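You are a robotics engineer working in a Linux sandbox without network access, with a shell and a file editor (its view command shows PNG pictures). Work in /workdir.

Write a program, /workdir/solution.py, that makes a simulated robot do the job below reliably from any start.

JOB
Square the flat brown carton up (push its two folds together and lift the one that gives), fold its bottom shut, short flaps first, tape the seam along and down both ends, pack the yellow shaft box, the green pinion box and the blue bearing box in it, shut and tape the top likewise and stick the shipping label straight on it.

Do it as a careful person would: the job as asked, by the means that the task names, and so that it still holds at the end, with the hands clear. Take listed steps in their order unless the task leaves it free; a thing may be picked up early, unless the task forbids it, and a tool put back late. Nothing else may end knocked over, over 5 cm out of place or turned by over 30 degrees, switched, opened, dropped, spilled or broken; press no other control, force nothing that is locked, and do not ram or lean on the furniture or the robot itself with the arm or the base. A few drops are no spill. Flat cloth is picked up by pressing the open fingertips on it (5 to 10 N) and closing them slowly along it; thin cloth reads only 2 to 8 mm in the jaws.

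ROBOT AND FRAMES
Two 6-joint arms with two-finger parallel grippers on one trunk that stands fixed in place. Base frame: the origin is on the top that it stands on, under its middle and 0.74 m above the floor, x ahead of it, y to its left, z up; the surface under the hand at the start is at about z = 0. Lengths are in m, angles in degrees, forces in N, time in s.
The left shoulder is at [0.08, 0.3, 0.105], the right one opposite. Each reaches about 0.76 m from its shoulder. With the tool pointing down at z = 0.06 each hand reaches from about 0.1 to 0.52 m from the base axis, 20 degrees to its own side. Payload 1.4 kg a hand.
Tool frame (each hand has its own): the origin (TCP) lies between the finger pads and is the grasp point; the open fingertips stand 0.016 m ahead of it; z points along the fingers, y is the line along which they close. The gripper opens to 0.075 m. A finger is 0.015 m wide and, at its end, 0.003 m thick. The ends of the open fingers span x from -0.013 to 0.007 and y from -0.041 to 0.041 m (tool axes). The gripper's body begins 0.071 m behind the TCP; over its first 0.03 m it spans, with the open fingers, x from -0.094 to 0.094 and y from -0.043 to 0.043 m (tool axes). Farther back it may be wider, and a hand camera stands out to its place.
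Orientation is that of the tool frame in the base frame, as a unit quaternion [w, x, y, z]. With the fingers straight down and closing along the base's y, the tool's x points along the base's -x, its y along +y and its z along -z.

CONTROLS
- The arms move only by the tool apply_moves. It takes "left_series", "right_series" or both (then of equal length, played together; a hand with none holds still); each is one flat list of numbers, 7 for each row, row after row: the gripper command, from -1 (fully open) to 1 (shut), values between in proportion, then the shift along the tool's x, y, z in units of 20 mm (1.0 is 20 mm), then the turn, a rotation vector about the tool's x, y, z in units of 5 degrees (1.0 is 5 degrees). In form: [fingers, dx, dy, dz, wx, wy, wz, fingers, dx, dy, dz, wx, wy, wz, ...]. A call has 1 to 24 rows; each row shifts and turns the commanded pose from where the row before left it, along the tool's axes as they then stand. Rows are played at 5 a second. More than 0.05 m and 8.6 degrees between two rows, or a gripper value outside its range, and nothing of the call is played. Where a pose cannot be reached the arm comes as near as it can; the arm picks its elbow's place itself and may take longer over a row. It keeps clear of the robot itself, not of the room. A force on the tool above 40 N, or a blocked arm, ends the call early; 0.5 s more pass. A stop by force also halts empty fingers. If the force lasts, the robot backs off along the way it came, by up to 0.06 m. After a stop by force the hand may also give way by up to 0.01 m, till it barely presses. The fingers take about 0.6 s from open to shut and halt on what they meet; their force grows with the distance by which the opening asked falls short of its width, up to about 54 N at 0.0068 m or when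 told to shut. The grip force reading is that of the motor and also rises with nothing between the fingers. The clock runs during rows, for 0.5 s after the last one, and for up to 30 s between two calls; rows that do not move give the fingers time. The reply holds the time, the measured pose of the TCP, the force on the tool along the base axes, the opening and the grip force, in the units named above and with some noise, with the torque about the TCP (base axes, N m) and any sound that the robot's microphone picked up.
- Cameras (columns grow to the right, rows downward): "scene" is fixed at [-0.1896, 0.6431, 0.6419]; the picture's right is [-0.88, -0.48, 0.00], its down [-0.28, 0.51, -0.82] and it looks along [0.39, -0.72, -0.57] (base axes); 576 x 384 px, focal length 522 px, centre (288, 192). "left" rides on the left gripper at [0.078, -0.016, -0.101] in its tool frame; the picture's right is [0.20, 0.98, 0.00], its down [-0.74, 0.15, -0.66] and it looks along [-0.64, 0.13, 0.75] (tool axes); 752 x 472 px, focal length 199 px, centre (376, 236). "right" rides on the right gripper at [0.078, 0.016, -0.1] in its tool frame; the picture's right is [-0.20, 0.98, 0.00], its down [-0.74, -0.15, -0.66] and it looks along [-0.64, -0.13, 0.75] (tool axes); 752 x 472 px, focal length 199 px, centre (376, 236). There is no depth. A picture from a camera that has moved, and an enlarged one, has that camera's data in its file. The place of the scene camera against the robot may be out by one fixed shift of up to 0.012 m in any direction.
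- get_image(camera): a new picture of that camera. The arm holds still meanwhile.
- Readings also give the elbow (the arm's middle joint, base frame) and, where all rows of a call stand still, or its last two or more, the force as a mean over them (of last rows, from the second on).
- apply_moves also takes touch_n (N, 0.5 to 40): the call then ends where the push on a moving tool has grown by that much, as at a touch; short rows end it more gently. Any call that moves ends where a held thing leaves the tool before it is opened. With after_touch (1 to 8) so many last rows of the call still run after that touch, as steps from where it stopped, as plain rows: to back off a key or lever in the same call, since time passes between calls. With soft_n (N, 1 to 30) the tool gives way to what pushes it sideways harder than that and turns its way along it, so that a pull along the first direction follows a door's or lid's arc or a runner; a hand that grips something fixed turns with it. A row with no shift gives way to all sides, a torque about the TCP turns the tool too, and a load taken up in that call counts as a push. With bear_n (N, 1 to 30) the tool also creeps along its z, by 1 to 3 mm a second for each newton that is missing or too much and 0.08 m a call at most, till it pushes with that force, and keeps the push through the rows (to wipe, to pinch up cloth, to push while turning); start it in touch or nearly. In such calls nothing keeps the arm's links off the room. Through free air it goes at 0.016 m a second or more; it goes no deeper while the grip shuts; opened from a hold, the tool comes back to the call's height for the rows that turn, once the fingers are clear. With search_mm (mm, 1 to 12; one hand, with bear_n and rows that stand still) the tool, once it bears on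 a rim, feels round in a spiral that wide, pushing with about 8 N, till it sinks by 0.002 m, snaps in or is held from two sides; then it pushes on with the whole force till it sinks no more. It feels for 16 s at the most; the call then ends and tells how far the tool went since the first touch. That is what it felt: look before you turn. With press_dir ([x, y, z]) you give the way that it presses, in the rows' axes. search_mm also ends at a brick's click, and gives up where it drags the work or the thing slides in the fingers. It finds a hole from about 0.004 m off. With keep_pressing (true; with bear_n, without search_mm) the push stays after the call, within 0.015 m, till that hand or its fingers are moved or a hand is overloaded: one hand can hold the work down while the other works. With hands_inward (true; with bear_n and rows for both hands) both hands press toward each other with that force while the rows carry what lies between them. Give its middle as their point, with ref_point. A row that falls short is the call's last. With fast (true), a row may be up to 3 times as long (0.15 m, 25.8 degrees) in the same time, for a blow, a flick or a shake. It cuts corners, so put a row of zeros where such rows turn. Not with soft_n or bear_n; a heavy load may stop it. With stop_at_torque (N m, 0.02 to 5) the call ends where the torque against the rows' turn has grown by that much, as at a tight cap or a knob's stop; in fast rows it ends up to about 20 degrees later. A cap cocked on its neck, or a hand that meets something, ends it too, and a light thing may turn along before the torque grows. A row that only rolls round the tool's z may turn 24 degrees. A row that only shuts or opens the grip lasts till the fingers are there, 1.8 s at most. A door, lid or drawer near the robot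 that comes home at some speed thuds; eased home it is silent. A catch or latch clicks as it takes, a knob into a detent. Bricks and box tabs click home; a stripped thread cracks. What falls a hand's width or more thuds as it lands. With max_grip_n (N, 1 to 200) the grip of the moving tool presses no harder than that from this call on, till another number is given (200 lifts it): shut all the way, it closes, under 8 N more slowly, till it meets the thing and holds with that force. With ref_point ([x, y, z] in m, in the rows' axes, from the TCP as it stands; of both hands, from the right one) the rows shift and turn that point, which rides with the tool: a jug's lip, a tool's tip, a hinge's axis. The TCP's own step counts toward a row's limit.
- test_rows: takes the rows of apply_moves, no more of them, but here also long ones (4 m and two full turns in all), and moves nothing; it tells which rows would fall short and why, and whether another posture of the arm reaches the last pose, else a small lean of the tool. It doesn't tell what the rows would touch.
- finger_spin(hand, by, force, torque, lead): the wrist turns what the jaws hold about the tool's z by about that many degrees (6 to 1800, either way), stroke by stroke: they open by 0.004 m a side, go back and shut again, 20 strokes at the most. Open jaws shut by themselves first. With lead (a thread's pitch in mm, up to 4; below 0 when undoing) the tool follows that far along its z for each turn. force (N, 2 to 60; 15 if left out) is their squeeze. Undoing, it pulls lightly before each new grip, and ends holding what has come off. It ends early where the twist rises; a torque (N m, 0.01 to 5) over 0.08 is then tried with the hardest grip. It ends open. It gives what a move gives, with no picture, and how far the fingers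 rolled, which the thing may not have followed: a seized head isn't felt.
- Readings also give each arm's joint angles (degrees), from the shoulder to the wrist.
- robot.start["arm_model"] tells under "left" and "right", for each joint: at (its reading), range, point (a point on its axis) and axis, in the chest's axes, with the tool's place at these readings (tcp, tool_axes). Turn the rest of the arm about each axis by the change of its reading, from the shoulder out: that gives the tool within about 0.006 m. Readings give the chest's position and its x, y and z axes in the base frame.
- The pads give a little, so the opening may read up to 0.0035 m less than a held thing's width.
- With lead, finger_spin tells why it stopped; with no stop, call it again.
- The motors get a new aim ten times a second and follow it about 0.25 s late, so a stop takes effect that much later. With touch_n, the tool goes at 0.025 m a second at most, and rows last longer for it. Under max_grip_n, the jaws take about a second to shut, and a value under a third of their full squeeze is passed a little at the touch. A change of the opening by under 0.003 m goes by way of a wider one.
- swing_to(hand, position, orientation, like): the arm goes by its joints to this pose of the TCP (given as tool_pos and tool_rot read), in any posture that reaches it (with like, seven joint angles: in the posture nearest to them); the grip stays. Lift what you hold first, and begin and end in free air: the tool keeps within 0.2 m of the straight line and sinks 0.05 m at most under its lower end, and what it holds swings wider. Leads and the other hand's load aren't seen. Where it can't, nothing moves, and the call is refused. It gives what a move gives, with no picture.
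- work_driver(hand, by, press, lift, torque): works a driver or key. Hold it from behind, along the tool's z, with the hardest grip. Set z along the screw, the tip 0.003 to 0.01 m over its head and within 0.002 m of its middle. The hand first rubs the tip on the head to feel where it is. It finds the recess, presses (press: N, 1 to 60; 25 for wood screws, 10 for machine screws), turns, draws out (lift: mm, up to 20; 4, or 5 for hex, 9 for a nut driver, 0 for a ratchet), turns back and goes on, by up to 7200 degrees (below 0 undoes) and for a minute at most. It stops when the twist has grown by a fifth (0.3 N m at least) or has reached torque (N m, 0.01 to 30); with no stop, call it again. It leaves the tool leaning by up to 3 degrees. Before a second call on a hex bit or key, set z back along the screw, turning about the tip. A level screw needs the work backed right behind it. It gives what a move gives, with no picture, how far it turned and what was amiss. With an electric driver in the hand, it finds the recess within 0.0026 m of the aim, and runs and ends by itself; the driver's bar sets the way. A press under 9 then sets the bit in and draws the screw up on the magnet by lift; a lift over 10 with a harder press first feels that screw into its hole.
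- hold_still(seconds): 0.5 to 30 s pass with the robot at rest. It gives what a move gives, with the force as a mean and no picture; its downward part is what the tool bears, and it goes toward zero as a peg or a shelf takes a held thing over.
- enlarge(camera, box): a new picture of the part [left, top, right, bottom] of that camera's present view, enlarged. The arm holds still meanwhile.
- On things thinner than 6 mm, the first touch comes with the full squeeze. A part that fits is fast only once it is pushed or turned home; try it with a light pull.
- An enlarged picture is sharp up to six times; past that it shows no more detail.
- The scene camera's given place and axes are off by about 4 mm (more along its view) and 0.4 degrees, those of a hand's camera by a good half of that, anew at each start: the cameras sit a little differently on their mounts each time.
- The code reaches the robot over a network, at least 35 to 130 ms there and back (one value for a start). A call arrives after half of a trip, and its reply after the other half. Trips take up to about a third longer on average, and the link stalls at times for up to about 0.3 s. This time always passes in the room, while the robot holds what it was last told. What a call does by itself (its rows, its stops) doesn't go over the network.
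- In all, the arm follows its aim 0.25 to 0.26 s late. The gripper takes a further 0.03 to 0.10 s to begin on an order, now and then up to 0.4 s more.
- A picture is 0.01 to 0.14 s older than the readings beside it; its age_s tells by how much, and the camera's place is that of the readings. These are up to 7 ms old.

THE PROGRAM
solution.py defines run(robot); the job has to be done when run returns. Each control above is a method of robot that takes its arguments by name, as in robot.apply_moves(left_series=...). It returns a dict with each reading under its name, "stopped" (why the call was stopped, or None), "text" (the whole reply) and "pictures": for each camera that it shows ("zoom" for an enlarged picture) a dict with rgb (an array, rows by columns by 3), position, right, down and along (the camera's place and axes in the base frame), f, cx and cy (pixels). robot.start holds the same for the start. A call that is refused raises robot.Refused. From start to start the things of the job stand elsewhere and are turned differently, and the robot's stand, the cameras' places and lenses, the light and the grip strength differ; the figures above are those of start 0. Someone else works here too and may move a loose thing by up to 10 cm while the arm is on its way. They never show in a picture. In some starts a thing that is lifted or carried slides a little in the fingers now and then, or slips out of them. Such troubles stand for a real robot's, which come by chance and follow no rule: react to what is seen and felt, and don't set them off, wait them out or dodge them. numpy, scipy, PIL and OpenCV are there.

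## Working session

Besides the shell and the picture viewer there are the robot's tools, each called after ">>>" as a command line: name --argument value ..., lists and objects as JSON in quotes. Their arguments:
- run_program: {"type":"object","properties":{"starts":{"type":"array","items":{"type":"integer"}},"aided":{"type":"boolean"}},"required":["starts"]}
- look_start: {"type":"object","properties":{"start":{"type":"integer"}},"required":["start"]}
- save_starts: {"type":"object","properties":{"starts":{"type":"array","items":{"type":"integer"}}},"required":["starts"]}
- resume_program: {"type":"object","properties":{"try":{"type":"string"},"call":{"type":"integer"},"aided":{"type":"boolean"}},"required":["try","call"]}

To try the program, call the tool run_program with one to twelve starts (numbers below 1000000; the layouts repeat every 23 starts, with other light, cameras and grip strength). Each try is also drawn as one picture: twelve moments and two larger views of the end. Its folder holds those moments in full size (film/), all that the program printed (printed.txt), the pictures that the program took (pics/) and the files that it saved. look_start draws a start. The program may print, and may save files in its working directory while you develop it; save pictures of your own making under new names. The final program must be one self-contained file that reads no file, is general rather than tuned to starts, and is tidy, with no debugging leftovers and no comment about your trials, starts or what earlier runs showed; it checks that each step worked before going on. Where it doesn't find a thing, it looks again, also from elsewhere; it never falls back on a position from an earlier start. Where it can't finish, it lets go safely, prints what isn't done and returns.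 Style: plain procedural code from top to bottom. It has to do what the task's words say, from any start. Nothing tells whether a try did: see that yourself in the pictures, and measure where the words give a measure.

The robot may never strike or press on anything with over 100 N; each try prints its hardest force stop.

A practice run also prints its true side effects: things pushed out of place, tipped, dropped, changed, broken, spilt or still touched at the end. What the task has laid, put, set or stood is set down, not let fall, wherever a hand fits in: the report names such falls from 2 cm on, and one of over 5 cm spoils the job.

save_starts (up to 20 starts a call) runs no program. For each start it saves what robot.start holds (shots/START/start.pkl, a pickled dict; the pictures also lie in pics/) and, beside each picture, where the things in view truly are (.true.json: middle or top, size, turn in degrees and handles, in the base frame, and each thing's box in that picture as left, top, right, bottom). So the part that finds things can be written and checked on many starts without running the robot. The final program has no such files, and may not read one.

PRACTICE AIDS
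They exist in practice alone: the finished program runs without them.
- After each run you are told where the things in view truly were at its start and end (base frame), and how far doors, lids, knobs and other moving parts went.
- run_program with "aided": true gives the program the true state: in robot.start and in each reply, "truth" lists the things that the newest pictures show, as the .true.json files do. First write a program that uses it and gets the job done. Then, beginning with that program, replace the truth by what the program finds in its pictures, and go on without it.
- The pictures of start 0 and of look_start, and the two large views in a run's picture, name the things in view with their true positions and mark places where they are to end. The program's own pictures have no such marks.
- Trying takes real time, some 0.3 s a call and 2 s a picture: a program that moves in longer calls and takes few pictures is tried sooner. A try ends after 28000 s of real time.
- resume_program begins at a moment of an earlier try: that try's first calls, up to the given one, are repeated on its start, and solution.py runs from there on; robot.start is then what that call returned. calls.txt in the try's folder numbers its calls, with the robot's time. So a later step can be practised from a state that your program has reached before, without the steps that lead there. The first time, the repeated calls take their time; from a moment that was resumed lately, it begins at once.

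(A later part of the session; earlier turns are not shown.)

```bash
cd /workdir; cat $(ls -d runs/* | tail -1)/printed.txt | grep -v "^right_\|^chest"
```

```text
start 0.0 [0.3952, 0.2968, 0.1278] [-0.016, -0.001, 1.0, -0.002] [0.2, 0.1, -0.4] None ['scene', 'right', 'left'] 15 0.0
zero 0.8 [0.3952, 0.2966, 0.1278] [-0.016, 0.0, 1.0, -0.002] [0.7, 0.0, -0.4] None [] 15 1.34
zero 1.6 [0.3952, 0.2966, 0.1278] [-0.016, 0.0, 1.0, -0.002] [0.8, -0.1, 0.3] None [] 15 2.36
zero 2.5 [0.3952, 0.2966, 0.1278] [-0.016, 0.0, 1.0, -0.002] [0.4, 0.2, -0.9] None [] 15 3.51
clock: 2.5
left_tool_pos: [0.3952, 0.2966, 0.1278]
left_tool_rot: [-0.016, 0.0, 1.0, -0.002]
left_ft_force: [0.4, 0.2, -0.9]
left_mean force: [-0.01, 0.08, -0.15]
left_ft_torque: [0.02, -0.03, 0.0]
left_width: 0.075
left_grasp_force: 0.1
left_joint angles: [0.4, 26.0, 0.0, 72.3, 83.5, 89.8, 0.5]
left_elbow: [0.196, 0.2991, 0.342]
left joints allow a turn about the tool's z of: [120.0, -120.0]
up 3.4 [0.3957, 0.2972, 0.1472] [-0.01, -0.001, 1.0, -0.002] [3.7, -0.9, 2.5] None [] 15 4.73
down 4.2 [0.3947, 0.2958, 0.1265] [-0.018, 0.002, 1.0, -0.002] [-2.9, 1.0, -2.0] None [] 15 6.0
up 5.0 [0.396, 0.2959, 0.1468] [-0.012, 0.001, 1.0, -0.002] [-1.2, 0.5, -1.1] None [] 15 7.14
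down 5.9 [0.3946, 0.2961, 0.1264] [-0.019, 0.001, 1.0, -0.002] [3.0, -0.4, 1.2] None [] 15 9.0
long 10.7 [0.3157, 0.5337, 0.1479] [-0.012, -0.001, 1.0, -0.001] [-0.7, -0.3, -0.5] None [] 13 15.49
hold 21.3 [0.3158, 0.5339, 0.148] [-0.011, -0.001, 1.0, 0.0] [-0.8, -0.3, -1.2] None [] 13 27.45
{'stopped': None, 'text': 'left hand would fall short: row 1, 2, 3, 4 (row 1: joint 4 at its end (1 is at the shoulder); short by 0.039 m and 0.0 degrees; no clear posture reaches the last pose from here)', 'left hand would fall short': 'row 1, 2, 3, 4 (row 1: joint 4 at its end (1 is at the shoulder); short by 0.039 m and 0.0 degrees; no clear posture reaches the last pose from here)', 'truth': [{'name': 'flat brown carton', 'centre': [0.185, 0.155, 0.002], 'size': [0.24, 0.101, 0.004], 'yaw': 90.0, 'tilt': 0, 'foot_top_z': [0.0, 0.004]}, {'name': 'yellow shaft box', 'centre': [0.191, -0.235, 0.017], 'size': [0.165, 0.036, 0.034], 'yaw': -6.0, 'tilt': 0, 'foot_top_z': [0.0, 0.034]}, {'name': 'flat brown carton inside', 'top': [0.23, 0.155, 0.089], 'size': [0.228, 0.158], 'yaw': 90.0}, {'name': 'green pinion box', 'centre': [0.192, -0.072, 0.015], 'size': [0.054, 0.054, 0.03], 'yaw': 5.0, 'tilt': 0, 'foot_top_z': [0.0, 0.03]}, {'name': 'blue bearing box', 'centre': [0.334, -0.095, 0.01], 'size': [0.052, 0.052, 0.02], 'yaw': -155.0, 'tilt': 0, 'foot_top_z': [0.0, 0.02]}, {'name': 'shipping label', 'centre': [0.042, 0.55, 0.075], 'size': [0.076, 0.1, 0.0], 'yaw': 90.0, 'tilt': 0, 'foot_top_z': [0.074, 0.076]}, {'name': 'red tape gun', 'centre': [0.23, 0.636, 0.029], 'size': [0.307, 0.125, 0.058], 'yaw': -82.0, 'tilt': 0, 'foot_top_z': [0.0, 0.058], 'handles': [[0.2, 0.726, 0.029]]}, {'name': 'flat brown carton back bottom flap', 'centre': [0.279, 0.325, 0.012], 'handles': [[0.314, 0.364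, 0.012]], 'moves': 'turns', 'axis': [0.0, 1.0, 0.0], 'pivot': [0.236, 0.325, 0.012], 'now': 0.0, 'shut_open': [90.0, 0.0]}, {'name': 'flat brown carton back wall', 'centre': [0.185, 0.325, 0.012], 'moves': 'turns', 'axis': [1.0, 0.0, 0.0], 'pivot': [0.185, 0.445, 0.01], 'now': 178.0, 'shut_open': [90.0, 0.0]}, {'name': 'label feeder', 'centre': [0.009, 0.55, 0.038], 'size': [0.12, 0.118, 0.075], 'yaw': 90.0, 'tilt': 0, 'foot_top_z': [0.0, 0.075]}, {'name': 'flat brown carton back top flap', 'centre': [0.091, 0.325, 0.012], 'handles': [[0.056, 0.325, 0.012]], 'moves': 'turns', 'axis': [0.0, -1.0, 0.0], 'pivot': [0.134, 0.325, 0.012], 'now': 0.0, 'shut_open': [90.0, 0.0]}, {'name': 'flat brown carton front bottom flap', 'centre': [0.279, 0.155, 0.002], 'handles': [[0.314, 0.116, 0.002]], 'moves': 'turns', 'axis': [0.0, -1.0, 0.0], 'pivot': [0.236, 0.155, 0.002], 'now': 0.0, 'shut_open': [90.0, 0.0]}, {'name': 'flat brown carton left bottom flap', 'centre': [0.275, 0.12, 0.009], 'handles': [[0.31, 0.147, 0.01]], 'moves': 'turns', 'axis': [0.0, 1.0, 0.03], 'pivot': [0.232, 0.12, 0.009], 'now': 0.0, 'shut_open': [90.0, 0.0]}], 'pictures': {}}
swing 22.5 [0.2507, 0.5006, 0.1597] [0.0, -0.003, 1.0, 0.001] [2.4, 0.4, 2.2] None [] 16 30.13
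clock: 22.5
left_tool_pos: [0.2507, 0.5006, 0.1597]
left_tool_rot: [0.0, -0.003, 1.0, 0.001]
left_ft_force: [2.4, 0.4, 2.2]
left_ft_torque: [-0.01, 0.08, 0.04]
left_width: 0.075
left_grasp_force: 0.2
left_joint angles: [-40.5, 8.3, 0.0, 87.7, 83.8, 90.1, -40.3]
left_elbow: [0.1041, 0.3381, 0.3659]
Traceback (most recent call last):
  File "solution.py", line 18, in run
    r=robot.get_image(camera='left'); sh('img',r)
                                      ~~^^^^^^^^^
  File "solution.py", line 4, in sh
    print(tag, r['clock'], r['left_tool_pos'], r['left_tool_rot'], r['left_ft_force'], r['stopped'], list(r.get('pictures',{}).keys()), len(r.get('truth',[])), round(time.time()-t0,2))
               ~^^^^^^^^^
KeyError: 'clock'
```

```bash
cd /workdir; cat > fitarm.py <<'EOF'
import pickle,numpy as np
from scipy.spatial.transform import Rotation as Rot
np.set_printoptions(precision=4,suppress=True)
for s in (0,1,5):
  d=pickle.load(open(f'shots/{s}/start.pkl','rb'))
  for h in ('left','right'):
    m=d['arm_model'][h]
    q=np.array([0,0,0,90,90,90,0.])
    R=np.eye(3);t=np.zeros(3)
    out=[]
    for i in range(7):
        a=np.array(m['axis'][i]);p=np.array(m['point'][i])
        out.append((R@p+t,R@a))
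        if i==2: continue
        Ri=Rot.from_rotvec(a/np.linalg.norm(a)*np.radians(q[i]-m['at'][i])).as_matrix()
        t=R@(p-Ri@p)+t;R=R@Ri
    if s==1:
      for o in out: print(o)
    print(s,h,'tcp',R@m['tcp']+t,(R@np.array(m['tool_axes']).T).ravel())
    pic=d['pictures'][h]; w=d[h+'_tool_rot']; Rt=Rot.from_quat(w[1:]+w[:1]).as_matrix()
    print('   cam',Rt.T@(pic['position']-d[h+'_tool_pos']),Rt.T@pic['along'],pic['f'])
EOF
python3 fitarm.py
```

```text
0 left tcp [0.281  0.3    0.0837] [-1.      0.     -0.0001  0.0001  1.      0.      0.0001  0.     -1.    ]
   cam [ 0.0778 -0.0159 -0.1008] [-0.6427  0.1326  0.7545] 199.4
0 right tcp [ 0.2809 -0.3     0.0837] [-1.     -0.     -0.0001  0.      1.      0.      0.      0.     -1.    ]
   cam [ 0.079   0.0159 -0.0999] [-0.643  -0.1335  0.7542] 199.4
(array([ 0.06  ,  0.3   , -0.0409]), array([ 0.,  0., -1.]))
(array([0.08  , 0.2999, 0.    ]), array([0., 1., 0.]))
(array([0.08  , 0.2999, 0.    ]), array([0., 0., 0.]))
(array([0.08  , 0.2999, 0.2641]), array([0., 1., 0.]))
(array([0.325, 0.3  , 0.324]), array([0., 1., 0.]))
(array([0.3645, 0.3   , 0.25  ]), array([ 1., -0., -0.]))
(array([0.325 , 0.3   , 0.2148]), array([0.    , 0.0001, 1.    ]))
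1 left tcp [0.281  0.3    0.0837] [-1.      0.     -0.      0.0001  1.     -0.0001  0.     -0.0001 -1.    ]
   cam [ 0.0787 -0.0164 -0.1007] [-0.6437  0.1337  0.7535] 199.4
(array([ 0.06  , -0.3   , -0.0409]), array([0., 0., 1.]))
(array([ 0.08  , -0.2999, -0.    ]), array([0., 1., 0.]))
(array([ 0.08  , -0.2999, -0.    ]), array([0., 0., 0.]))
(array([ 0.08 , -0.3  ,  0.264]), array([ 0.,  1., -0.]))
(array([ 0.325, -0.3  ,  0.324]), array([ 0.,  1., -0.]))
(array([ 0.3645, -0.3   ,  0.25  ]), array([-1.,  0.,  0.]))
(array([ 0.325 , -0.3   ,  0.2148]), array([-0.0001, -0.0001, -1.    ]))
1 right tcp [ 0.281  -0.3     0.0838] [-1.     -0.     -0.0001 -0.      1.     -0.0001  0.0001 -0.0001 -1.    ]
   cam [ 0.0776  0.0157 -0.1002] [-0.6429 -0.1335  0.7543] 199.4
5 left tcp [0.281  0.3    0.0837] [-1.      0.0001 -0.0001  0.0001  1.     -0.0001  0.0001 -0.0001 -1.    ]
   cam [ 0.0777 -0.0159 -0.1008] [-0.6437  0.1322  0.7538] 199.4
5 right tcp [ 0.281  -0.3     0.0837] [-1.      0.0001  0.0001  0.0001  1.      0.     -0.0001  0.     -1.    ]
   cam [ 0.0791  0.016  -0.1   ] [-0.6435 -0.1327  0.7539] 199.4
```

```bash
cd /workdir; mkdir -p src; cat > src/kin.py <<'EOF'
import numpy as np
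import cv2
from scipy.spatial.transform import Rotation
from scipy.optimize import least_squares

X, Y, Z = np.eye(3)
SIDE = {"left": 1.0, "right": -1.0}
OTHER = {"left": "right", "right": "left"}


# ---------------------------------------------------------------- poses

def unit(v):
    v = np.asarray(v, float)
    return v / np.linalg.norm(v)


def rot(axis, degrees):
    return cv2.Rodrigues(unit(axis) * np.radians(degrees))[0]


def rotvec(R):
    return Rotation.from_matrix(R).as_rotvec()


def pose(p=(0, 0, 0), R=None):
    T = np.eye(4)
    T[:3, 3] = p
    if R is not None:
        T[:3, :3] = R
    return T


def inv(T):
    return pose(-T[:3, :3].T @ T[:3, 3], T[:3, :3].T)


def at(T, points):
    return np.asarray(points, float) @ T[:3, :3].T + T[:3, 3]


def shifted(T, d):
    return pose(T[:3, 3] + d, T[:3, :3])


def about(point, axis, degrees):
    R = rot(axis, degrees)
    return pose(point - R @ point, R)


def frame(z, y):
    """Tool axes with the fingers along z, closing as nearly as possible along y."""
    z = unit(z)
    x = unit(np.cross(y, z))
    return np.column_stack([x, np.cross(z, x), z])


def blend(A, B, s):
    turn = cv2.Rodrigues(rotvec(A[:3, :3].T @ B[:3, :3]) * s)[0]
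    return pose(A[:3, 3] + s * (B[:3, 3] - A[:3, 3]), A[:3, :3] @ turn)


def gap(A, B):
    """Distance (m) and angle (degrees) between two poses."""
    c = (np.trace(A[:3, :3].T @ B[:3, :3]) - 1) / 2
    return np.linalg.norm(A[:3, 3] - B[:3, 3]), np.degrees(np.arccos(np.clip(c, -1, 1)))


def heading(degrees):
    return np.array([np.cos(np.radians(degrees)), np.sin(np.radians(degrees)), 0.0])


def bearing(v):
    return np.degrees(np.arctan2(v[1], v[0]))


def wrap(degrees, period=360.0):
    return (degrees + period / 2) % period - period / 2


# ---------------------------------------------------------------- arm kinematics

UPPER_ARM, FOREARM, WRIST = 0.264, np.array([0.245, 0.06]), 0.074
TCP_FROM_WRIST = np.array([0.044, 0.0, 0.1663])


def arm_base(hand):
    return np.array([0.06, 0.3 * SIDE[hand], 0.105])


def joint_limits(hand):
    yaw = (-173, 148) if hand == "left" else (-148, 173)
    return np.array([yaw, (-88, 118), (2, 175), (-88, 88), (-88, 88), (-118, 118)], float).T


def joints_of(reply, hand):
    a, s = reply[hand + "_joint angles"], SIDE[hand]
    return np.array([-s * a[0], a[1], a[3], a[4], s * (a[5] - 90), s * a[6]])


def forward(hand, q):
    """Tool pose, and the shoulder, elbow and two wrist points, at joint angles q."""
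    R0 = rot(Z, q[0])
    shoulder = arm_base(hand) + 0.02 * R0[:, 0]
    elbow = shoulder + UPPER_ARM * (R0 @ rot(Y, q[1]))[:, 2]
    wrist = elbow + R0 @ rot(Y, q[1] + q[2]) @ [-FOREARM[1], 0, FOREARM[0]]
    R = R0 @ rot(Y, q[1] + q[2] + q[3])
    centre = wrist + WRIST * R[:, 2]
    R = R @ rot(X, -q[4]) @ rot(Z, -q[5])
    return pose(centre + R @ TCP_FROM_WRIST, R), np.array([shoulder, elbow, wrist, centre])


def inverse(hand, T):
    """Joint angles for a tool pose, and the degrees left to the nearest limit (below 0: out of reach)."""
    R = T[:3, :3]
    w = T[:3, 3] - R @ TCP_FROM_WRIST - arm_base(hand)
    yaw = np.arctan2(w[1], w[0])
    out, across = np.array([np.cos(yaw), np.sin(yaw), 0]), np.array([-np.sin(yaw), np.cos(yaw), 0])
    pitch = np.arctan2(R[:, 2] @ out, R[2, 2]) % (2 * np.pi)
    swing = np.arcsin(np.clip(R[:, 2] @ across, -1, 1))
    x_axis = np.cos(pitch) * out - np.sin(pitch) * Z
    roll = np.arctan2(x_axis @ R[:, 1], x_axis @ R[:, 0])
    r, h = w @ out - 0.02 - WRIST * np.sin(pitch), w[2] - WRIST * np.cos(pitch)
    span, fore = np.hypot(r, h), np.hypot(*FOREARM)
    c = (span ** 2 - UPPER_ARM ** 2 - fore ** 2) / (2 * UPPER_ARM * fore)
    bend = np.arccos(np.clip(c, -1, 1))
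    lift = np.arctan2(r, h) - np.arctan2(fore * np.sin(bend), UPPER_ARM + fore * np.cos(bend))
    elbow = bend + np.arctan2(FOREARM[1], FOREARM[0])
    q = np.degrees([yaw, lift, elbow, pitch - lift - elbow, swing, roll])
    low, high = joint_limits(hand)
    return q, min(np.min(q - low), np.min(high - q), (0.99 - c) * 100)
EOF
cat > t.py <<'EOF'
exec(open('src/kin.py').read())
import pickle
np.set_printoptions(precision=4,suppress=True)
d=pickle.load(open(f'shots/0/start.pkl','rb'))
for h in SIDE:
    q=joints_of(d,h);T,_=forward(h,q);print(q,T[:3,3],d[h+'_tool_pos'],Rotation.from_matrix(T[:3,:3]).as_quat(),d[h+'_tool_rot'],inverse(h,T))
q=np.array([30,20,80,40,35,-70.]);print(inverse('left',forward('left',q)[0]))
# reach map: for tool in the arm's plane: range of tilt (0 = down, + = pointing outward)
print('tilt range, roll 0');print('r:   ',' '.join(f'{r:9.2f}' for r in np.arange(0.1,0.71,0.05)))
for z in (0.35,0.3,0.25,0.2,0.15,0.1,0.05,0.015):
    row=[]
    for r in np.arange(0.1,0.71,0.05):
        ok=[t for t in range(-90,120,2) if inverse('left',pose([0.06+r,0.3,z],rot(Y,180-t)))[1]>1 and abs(inverse('left',pose([0.06+r,0.3,z],rot(Y,180-t)))[0][0])<1]
        row.append(f'{ok[0]:4d}..{ok[-1]:3d}' if ok else '    -    ')
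    print(f'{z:5.3f}',' '.join(row))
EOF
python3 t.py
```

```text
[-0.4 25.8 72.9 82.9 -0.4  0.4] [0.3954 0.2962 0.126 ] [0.3957, 0.296, 0.1262] [-0.      0.9999 -0.0034 -0.014 ] [-0.013, 0.0, 1.0, -0.004] (array([-0.4, 25.8, 72.9, 82.9, -0.4,  0.4]), np.float64(5.100000000000023))
[-36.1   1.  103.2  76.4   0.2  35.8] [ 0.238  -0.4609  0.127 ] [0.2378, -0.461, 0.1273] [ 0.0026  1.      0.0045 -0.0032] [-0.003, 0.003, 1.0, 0.004] (array([-36.1,   1. , 103.2,  76.4,   0.2,  35.8]), np.float64(11.600000000000023))
(array([ 30.,  20.,  80.,  40.,  35., -70.]), np.float64(48.0))
tilt range, roll 0
r:         0.10      0.15      0.20      0.25      0.30      0.35      0.40      0.45      0.50      0.55      0.60      0.65      0.70
0.350     -       50.. 74   44..118   42..118   40..118   42..118   44..118   50..118   58..118   64..118   72..118   82..118   96..118
0.300   50.. 50   40.. 74   34..106   30..118   30..118   32..118   34..118   40..118   48..118   56..118   64..118   74..118   86..118
0.250   38.. 50   28.. 74   22.. 94   20..112   20..116   22..116   26..116   30..116   40..116   48..118   58..118   66..118   78..118
0.200   26.. 50   14.. 74    8.. 84    8..100    8..102   12..108   16..108   22..108   32..110   40..112   50..116   60..118   72..118
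0.150    4.. 50   -6.. 66   -6.. 76   -6.. 90   -2.. 90    2..100    8..100   14..102   24..104   34..106   44..112   54..118   66..118
0.100  -28.. 50  -26.. 58  -22.. 70  -18.. 76  -12.. 80   -6.. 92    0.. 92    8.. 94   18.. 98   28..102   38..106   50..112   62..118
0.050  -60.. 42  -46.. 52  -38.. 64  -30.. 64  -22.. 70  -14.. 84   -8.. 86    2.. 88   12.. 92   24.. 96   34..102   46..108   58..118
0.015  -74.. 38  -58.. 50  -46.. 52  -36.. 58  -28.. 66  -20.. 78  -12.. 80   -2.. 84   10.. 88   20.. 92   32.. 98   44..106   56..118
```

```bash
cd /workdir; cat > src/motion.py <<'EOF'


# ---------------------------------------------------------------- moving

STATE = {}
AIM, GRIP = {}, {}


class Trouble(Exception):
    """A step did not work."""


def note(reply):
    if "clock" in reply:
        STATE["reply"] = reply
    return reply


def tool(hand):
    """The tool's pose as the motors read it."""
    reply = STATE["reply"]
    w, x, y, z = reply[hand + "_tool_rot"]
    return pose(reply[hand + "_tool_pos"], Rotation.from_quat([x, y, z, w]).as_matrix())


def opening(hand):
    return STATE["reply"][hand + "_width"]


def force(hand):
    reply = STATE["reply"]
    return np.array(reply.get(hand + "_mean force", reply[hand + "_ft_force"]))


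def connect(robot):
    STATE["robot"] = robot
    note(robot.start)
    for hand in SIDE:
        AIM[hand] = tool(hand)
        GRIP[hand] = 0.075


def play(tracks, **options):
    """Play equally long lists of poses, one pose a row. Returns why it stopped early, or None."""
    count = len(next(iter(tracks.values())))
    for first in range(0, count, 24):
        series = {}
        for hand, poses in tracks.items():
            rows = []
            for T in poses[first:first + 24]:
                step = inv(AIM[hand]) @ T
                rows += [1 - GRIP[hand] / 0.0375, *(step[:3, 3] / 0.02), *(np.degrees(rotvec(step[:3, :3])) / 5)]
                AIM[hand] = T
            series[hand + "_series"] = [float(v) for v in rows]
        reply = note(STATE["robot"].apply_moves(**series, **options))
        if reply["stopped"]:
            for hand in tracks:
                AIM[hand] = tool(hand)
            return reply["stopped"]
    return None


def move(speed=0.15, turn=35.0, left=None, right=None, **options):
    """Take one or both hands along straight lines through their poses, in step with each other."""
    goals = {hand: np.reshape(g, (-1, 4, 4)) for hand, g in (("left", left), ("right", right)) if g is not None}
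    tracks = {hand: [AIM[hand]] for hand in goals}
    for k in range(len(next(iter(goals.values())))):
        gaps = np.array([gap(tracks[hand][-1], goals[hand][k]) for hand in goals])
        rows = max(1, int(np.ceil(5 * np.max(gaps / (speed, turn)) - 0.01)))
        for hand in goals:
            begin = tracks[hand][-1]
            tracks[hand] += [blend(begin, goals[hand][k], (i + 1) / rows) for i in range(rows)]
    return play({hand: poses[1:] for hand, poses in tracks.items()}, **options)


def go(hand, goals, speed=0.15, turn=35.0, **options):
    return move(speed, turn, **{hand: goals}, **options)


def jaws(hand, width, **options):
    GRIP[hand] = width
    play({hand: [AIM[hand]]}, **options)
    return opening(hand)


def joint_move(hand, goals, pace=1.0):
    """Move through free air along straight lines in joint space."""
    q, poses = inverse(hand, AIM[hand])[0], []
    for goal in goals:
        target = inverse(hand, goal)[0] if np.shape(goal) == (4, 4) else np.asarray(goal, float)
        fine = [forward(hand, q + s * (target - q))[0] for s in np.linspace(0, 1, 11)]
        steps = np.array([gap(a, b) for a, b in zip(fine, fine[1:])]) / (0.045 * pace, 8.0 * pace)
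        rows = max(1, int(np.ceil(10 * steps.max())))
        poses += [forward(hand, q + (i + 1) / rows * (target - q))[0] for i in range(rows)]
        q = target
    return play({hand: poses})


# ---------------------------------------------------------------- pictures

def camera_pose(picture):
    R = np.column_stack([picture["right"], picture["down"], picture["along"]])
    return pose(picture["position"], Rotation.from_matrix(R).as_matrix())


def project(picture, points):
    p = at(inv(picture["pose"]), points)
    return p[..., :2] / np.maximum(p[..., 2:], 1e-3) * picture["f"] + (picture["cx"] - 0.5, picture["cy"] - 0.5)


def rays(picture, pixels):
    xy = (np.asarray(pixels, float) - (picture["cx"] - 0.5, picture["cy"] - 0.5)) / picture["f"]
    return np.concatenate([xy, np.ones_like(xy[..., :1])], -1) @ picture["pose"][:3, :3].T


def on_level(picture, pixels, height):
    d, eye = rays(picture, pixels), picture["pose"][:3, 3]
    return eye + d * ((height - eye[2]) / np.minimum(d[..., 2:], -1e-3))


def take(camera, box=None):
    robot = STATE["robot"]
    if box is None:
        picture = robot.get_image(camera=camera)["pictures"][camera]
    else:
        picture = robot.enlarge(camera=camera, box=[int(round(v)) for v in box])["pictures"]["zoom"]
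    return dict(picture, pose=camera_pose(picture), camera=camera)
EOF
cat > src/dbg.py <<'EOF'

import time, pickle, json
np.set_printoptions(precision=4, suppress=True, linewidth=200)
T0 = time.time()
def truth():
    return {t['name'].replace('flat brown carton','c'): t for t in STATE['reply'].get('truth', [])}
def ab(n):
    return ''.join(w[0] for w in n.split()[1:]).upper() if n.startswith('c ') else n
def sh(tag, hands=('left','right'), things=True):
    r = STATE['reply']
    s = f"[{r['clock']:.0f}s/{time.time()-T0:.0f}] {tag}:"
    for h in hands:
        s += f" {h[0]} {np.round(tool(h)[:3,3],3)} e{np.round((tool(h)[:3,3]-AIM[h][:3,3])*1000,1)} {gap(tool(h),AIM[h])[1]:.1f}d F{np.round(force(h),1)} w{opening(h):.4f}"
    if r['stopped']: s += ' STOP ' + str(r['stopped'])[:80]
    print(s)
    t = truth()
    if things and t:
        print('      ', ' '.join(f"{ab(n)}={v['now']:.0f}" for n, v in sorted(t.items()) if 'now' in v), *([t['c']['centre'], t['c']['yaw'], t['c']['tilt']] if 'c' in t else []))
def zoom(p, size=0.5):
    sc = STATE.get('scene0')
    if sc is None:
        sc = STATE['robot'].start['pictures'].get('scene')
        sc = dict(sc, pose=camera_pose(sc)) if sc else take('scene')
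        STATE['scene0'] = sc
    u, v = project(sc, p); w = size / 2 * sc['f'] / np.linalg.norm(sc['pose'][:3,3] - p); w = min(w, 288); h = w * 2 / 3
    u = np.clip(u, w, 576 - w); v = np.clip(v, h, 384 - h)
    return take('scene', [u - w, v - h, u + w, v + h])
def tp(p, head=0, tilt=0, roll=0):
    """tool pose: pointing down, tilted toward heading, rolled"""
    return pose(p, rot(Z, head) @ rot(Y, 180 - tilt) @ rot(Z, -roll))
def chk(hand, Ts):
    for T in np.reshape(Ts, (-1,4,4)):
        q, m = inverse(hand, T)
        if m < 1: print('UNREACHABLE', hand, T[:3,3], q.round(0), round(m,1))
    return Ts
EOF
cat > mk.sh <<'EOF'
#!/bin/bash
# usage: mk.sh exp.py  -> solution.py = lib + debug + experiment
cd /workdir
cat $(cat parts.txt) src/dbg.py "$@" > solution.py
python3 -c "import ast;ast.parse(open('/workdir/solution.py').read())"
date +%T
EOF
chmod +x mk.sh; echo "src/kin.py src/motion.py" > parts.txt
cat > sheet.py <<'EOF'
import sys,glob,os
from PIL import Image, ImageDraw
# usage: sheet.py [run-prefix|-] [cols] [first] [last] [width] [pattern]
a=sys.argv[1:]+[None]*6
run=sorted(glob.glob('/workdir/runs/'+(a[0] if a[0] and a[0]!='-' else '')+'*'),key=lambda p:int(os.path.basename(p).split('_')[0]))[-1]
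cols=int(a[1] or 3); W=int(a[4] or 576)
fs=sorted(glob.glob(run+'/'+(a[5] or 'pics/*.png')))
fs=[f for f in fs if '/pics/000_' not in f]
fs=fs[int(a[2] or 0):int(a[3] or 999)]
H=W*2//3
S=Image.new('RGB',(cols*W,H*((len(fs)+cols-1)//cols)))
for k,f in enumerate(fs):
    im=Image.open(f).convert('RGB'); s=min(W/im.width,H/im.height); im=im.resize((int(im.width*s),int(im.height*s)),Image.LANCZOS)
    ImageDraw.Draw(im).text((3,3),os.path.basename(f)[:-4],fill=(255,255,0))
    S.paste(im,((k%cols)*W,(k//cols)*H))
S.save('/workdir/v/a.png'); print(run,len(fs),S.size)
EOF
mkdir -p exp; cat > exp/e1.py <<'EOF'
def run(robot):
    connect(robot)
    h='left'
    # camera straight down over the gun
    for T in [tp([0.21,0.56,0.09],55,-20), tp([0.22,0.66,0.08],60,0), tp([0.2,0.46,0.05],70,45), tp([0.14,0.58,0.1],20,35), tp([0.33,0.56,0.05],120,25,0)]:
        chk(h,T)
        joint_move(h,[tp([0.22,0.5,0.17],50,20),T]); sh('look',[h],False)
        take(h)
        p=take(h); u,v=project(p,np.array([0.23,0.55,0.03])); print(u,v)
        u=np.clip(u,150,600); v=np.clip(v,95,377)
        take(h,[u-150,v-94,u+150,v+94])
    joint_move(h,[tp([0.22,0.5,0.17],50,20)])
    for T in [tp([0.28,0.05,0.2],-50,40,0),tp([0.28,0.05,0.2],-50,40,90),tp([0.28,0.05,0.2],-50,40,-90),tp([0.3,-0.02,0.3],-60,110,0)]:
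        chk(h,T);joint_move(h,[T]); sh('show',[h],False)
        zoom(at(T,[0,0,-0.08]),0.42)
    zoom(np.array([0.22,0.6,0.03]),0.33)
EOF
./mk.sh exp/e1.py
```

```text
22:30:00
```

>>> run_program --starts '[1]' --aided true

```text
start 1: the program ran to its end; ended at 36 s after 30 calls; force stops 0; side effects: none; picture: runs/005_start1/film.png
truly, at the start (base frame, m): flat brown carton middle [0.185, 0.155, 0.002], turned 90.0 degrees; yellow shaft box middle [0.191, -0.235, 0.017], turned -6.0 degrees; flat brown carton inside top [0.23, 0.155, 0.089], turned 90.0 degrees; green pinion box middle [0.192, -0.072, 0.015], turned 5.0 degrees; blue bearing box middle [0.334, -0.095, 0.01], turned -155.0 degrees; shipping label middle [0.042, 0.55, 0.075], turned 90.0 degrees; flat brown carton back bottom flap middle [0.279, 0.325, 0.012], turned to 0.0 degrees (shut 90.0, open 0.0); flat brown carton front bottom flap middle [0.279, 0.155, 0.002], turned to 0.0 degrees (shut 90.0, open 0.0); flat brown carton back wall middle [0.185, 0.325, 0.012], turned to 178.0 degrees (shut 90.0, open 0.0); flat brown carton left bottom flap middle [0.275, 0.12, 0.009], turned to 0.0 degrees (shut 90.0, open 0.0); flat brown carton left wall middle [0.185, 0.12, 0.009], turned to 2.0 degrees (shut 90.0, open 0.0); flat brown carton back top flap middle [0.091, 0.325, 0.012], turned to 0.0 degrees (shut 90.0, open 0.0); flat brown carton front top flap middle [0.091, 0.155, 0.002], turned to 0.0 degrees (shut 90.0, open 0.0); red tape gun middle [0.23, 0.636, 0.029], turned -82.0 degrees; flat brown carton left top flap middle [0.095, 0.12, 0.009], turned to 0.0 degrees (shut 90.0, open 0.0)
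truly, at the end (base frame, m): flat brown carton middle [0.185, 0.155, 0.002], turned 90.0 degrees; yellow shaft box middle [0.191, -0.235, 0.017], turned -6.0 degrees; flat brown carton inside top [0.23, 0.155, 0.089], turned 90.0 degrees; green pinion box middle [0.192, -0.072, 0.015], turned 5.0 degrees; blue bearing box middle [0.334, -0.095, 0.01], turned -155.0 degrees; shipping label middle [0.042, 0.55, 0.075], turned 90.0 degrees; flat brown carton left bottom flap middle [0.275, 0.12, 0.009], turned to 0.0 degrees (shut 90.0, open 0.0); flat brown carton left wall middle [0.185, 0.12, 0.009], turned to 2.0 degrees (shut 90.0, open 0.0); flat brown carton front bottom flap middle [0.279, 0.155, 0.002], turned to 0.0 degrees (shut 90.0, open 0.0); flat brown carton left top flap middle [0.095, 0.12, 0.009], turned to 0.0 degrees (shut 90.0, open 0.0); flat brown carton front top flap middle [0.091, 0.155, 0.002], turned to 0.0 degrees (shut 90.0, open 0.0)
truly, parts that move: flat brown carton back bottom flap turns from 90 (shut) to 0 (open) degrees: 0 at the start, 0 to 0 on the way, 0 at the end; flat brown carton front bottom flap turns from 90 (shut) to 0 (open) degrees: 0 at the start, 0 to 0 on the way, 0 at the end; flat brown carton back wall turns from 90 (shut) to 0 (open) degrees: 178 at the start, 178 to 178 on the way, 178 at the end; flat brown carton left bottom flap turns from 90 (shut) to 0 (open) degrees: 0 at the start, 0 to 0 on the way, 0 at the end; flat brown carton left wall turns from 90 (shut) to 0 (open) degrees: 2 at the start, 2 to 2 on the way, 2 at the end; flat brown carton back top flap turns from 90 (shut) to 0 (open) degrees: 0 at the start, 0 to 0 on the way, 0 at the end; flat brown carton front top flap turns from 90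 (shut) to 0 (open) degrees: 0 at the start, 0 to 0 on the way, 0 at the end; flat brown carton left top flap turns from 90 (shut) to 0 (open) degrees: 0 at the start, 0 to 0 on the way, 0 at the end
UNREACHABLE left [0.21 0.56 0.09] [59. 35. 73. 92.  1. -4.] -3.6
[3s/4] look: l [0.214 0.552 0.104] e[ 4.4 -7.8 14. ] 6.1d F[-2.4 -3.3 -1.7] w0.0750
356.20023589608536 199.33044395727893
[7s/11] look: l [0.225 0.651 0.102] e[ 4.9 -8.8 21.7] 5.9d F[-2.1 -4.2 -1.3] w0.0750
309.4349654107512 12.638478176002337
[10s/18] look: l [0.204 0.457 0.056] e[ 4.5 -2.6  5.5] 5.7d F[-0.6  1.8  2.4] w0.0750
376.12688629588695 206.44731811760573
[13s/25] look: l [0.144 0.572 0.112] e[ 3.6 -7.5 12.5] 5.7d F[0.9 1.9 0.5] w0.0750
321.3873753115083 158.2031156125746
[17s/34] look: l [0.333 0.552 0.069] e[ 2.6 -7.6 19.1] 5.2d F[-3.6 -1.1 -1.2] w0.0750
462.5111538523529 231.06237059030767
[23s/45] show: l [0.273 0.036 0.172] e[ -7.1 -13.9 -27.8] 5.6d F[-2.6  2.5 -2.3] w0.0750
[26s/48] show: l [0.271 0.034 0.173] e[ -8.7 -16.2 -27. ] 6.1d F[ 0.5  1.  -0.1] w0.0750
[32s/57] show: l [0.272 0.035 0.173] e[ -7.8 -14.6 -27. ] 5.6d F[-0.3  2.3 -2.5] w0.0750
[35s/63] show: l [ 0.286 -0.043  0.27 ] e[-13.6 -23.2 -30.5] 5.7d F[-0.3 -2.1  0.7] w0.0750
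```

```bash
cd /workdir; python3 sheet.py - 2 0 5 752 'pics/*zoom.png'; cp v/a.png v/b.png; python3 sheet.py - 2 5 10 752 'pics/*zoom.png'
```

```text
/workdir/runs/005_start1 5 (1504, 1503)
/workdir/runs/005_start1 5 (1504, 1503)
```

View /workdir/v/b.png

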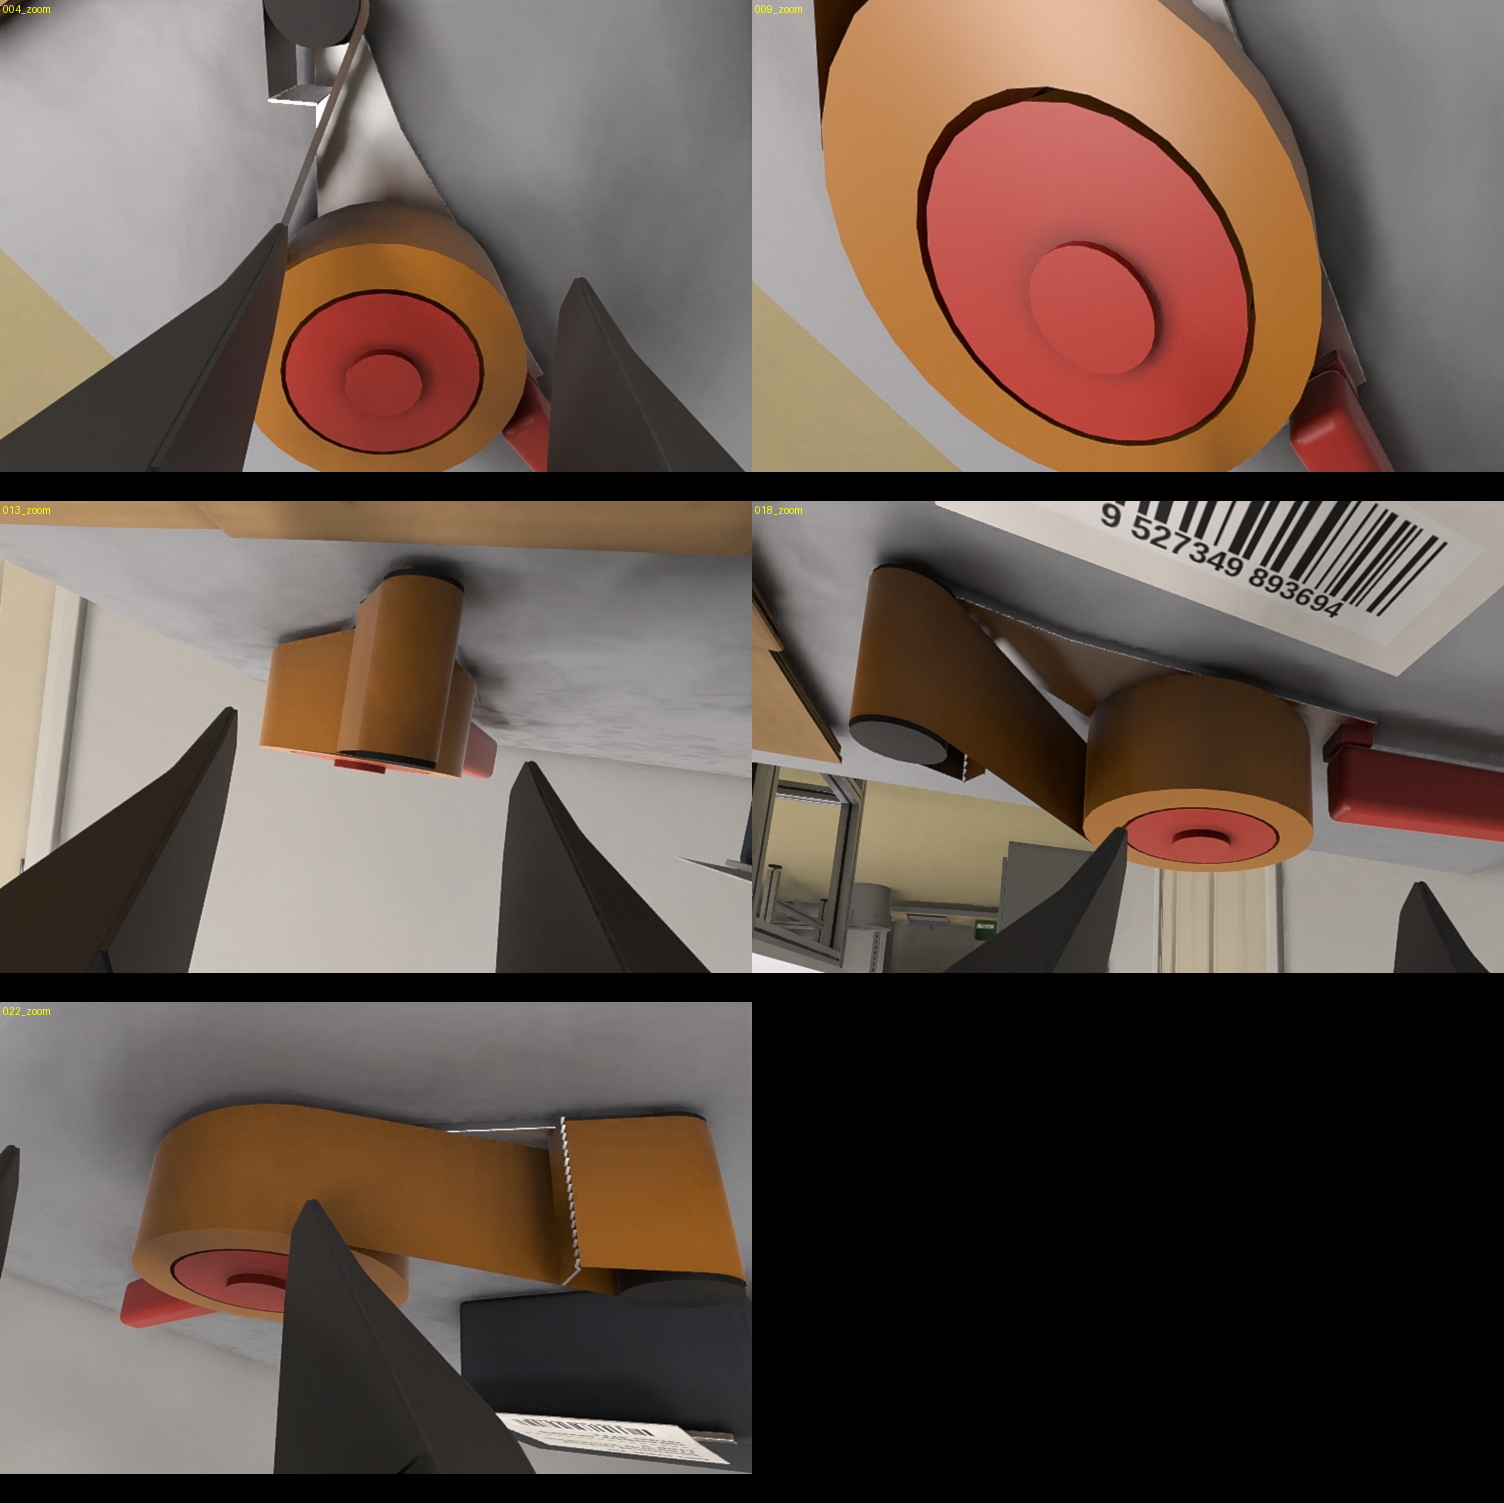

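View /workdir/v/a.png

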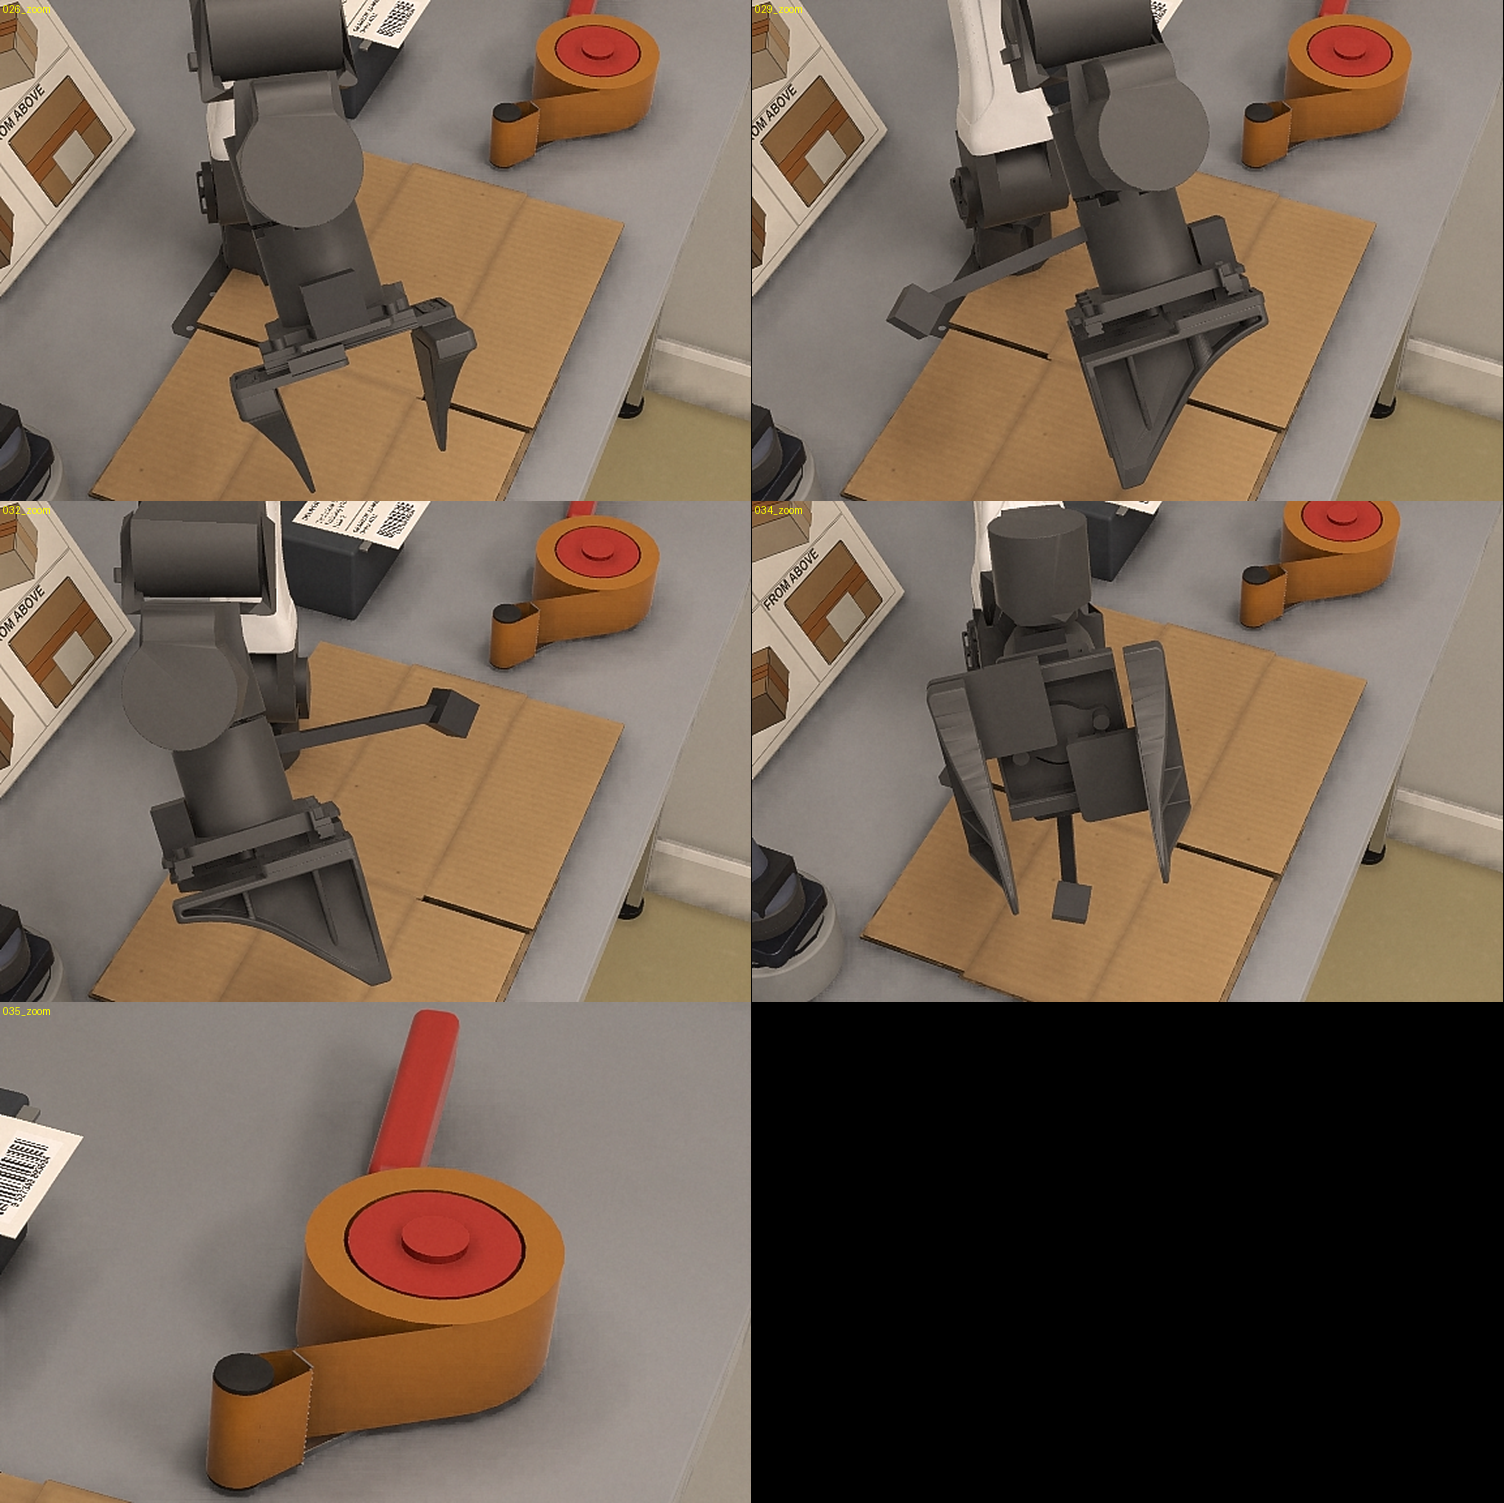

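```bash
cd /workdir; cat > off.py <<'EOF'
# offline helpers
import json,glob,pickle,sys,os
from PIL import Image
for f in open('/workdir/parts.txt').read().split(): exec(open('/workdir/'+f).read())
np.set_printoptions(precision=4,suppress=True,linewidth=200)
def load(path):
    path=sorted(glob.glob('/workdir/'+path))[0].rsplit('.',1)[0]
    d=json.load(open(path+'.json')); d['rgb']=np.array(Image.open(path+'.png').convert('RGB')); d['pose']=camera_pose(d); return d
def tp(p, head=0, tilt=0, roll=0):
    return pose(p, rot(Z, head) @ rot(Y, 180 - tilt) @ rot(Z, -roll))
def save(im,name='a'): Image.fromarray(im).save(f'/workdir/v/{name}.png')
EOF
cat > t.py <<'EOF'
exec(open('off.py').read())
G=pose([0.23,0.636,0.0],rot(Z,-82))
out=[]
for name,z in (('035_zoom',0.055),('035_zoom',0.041),('004_zoom',0.055)):
    p=load(f'runs/005*/pics/{name}.png')
    xs,ys=np.meshgrid(np.arange(-0.18,0.18,0.00025),np.arange(0.08,-0.08,-0.00025))
    uv=project(p,at(G,np.stack([xs,ys,xs*0+z],-1))).astype(np.float32)
    im=cv2.remap(p['rgb'],uv[...,0],uv[...,1],cv2.INTER_LINEAR)
    im[::80,::4]=255; im[::4,::80]=255; im[320]=255; im[:,720]=255
    out.append(im)
save(np.vstack(out))
EOF
python3 t.py
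```

```text
(no output)
```

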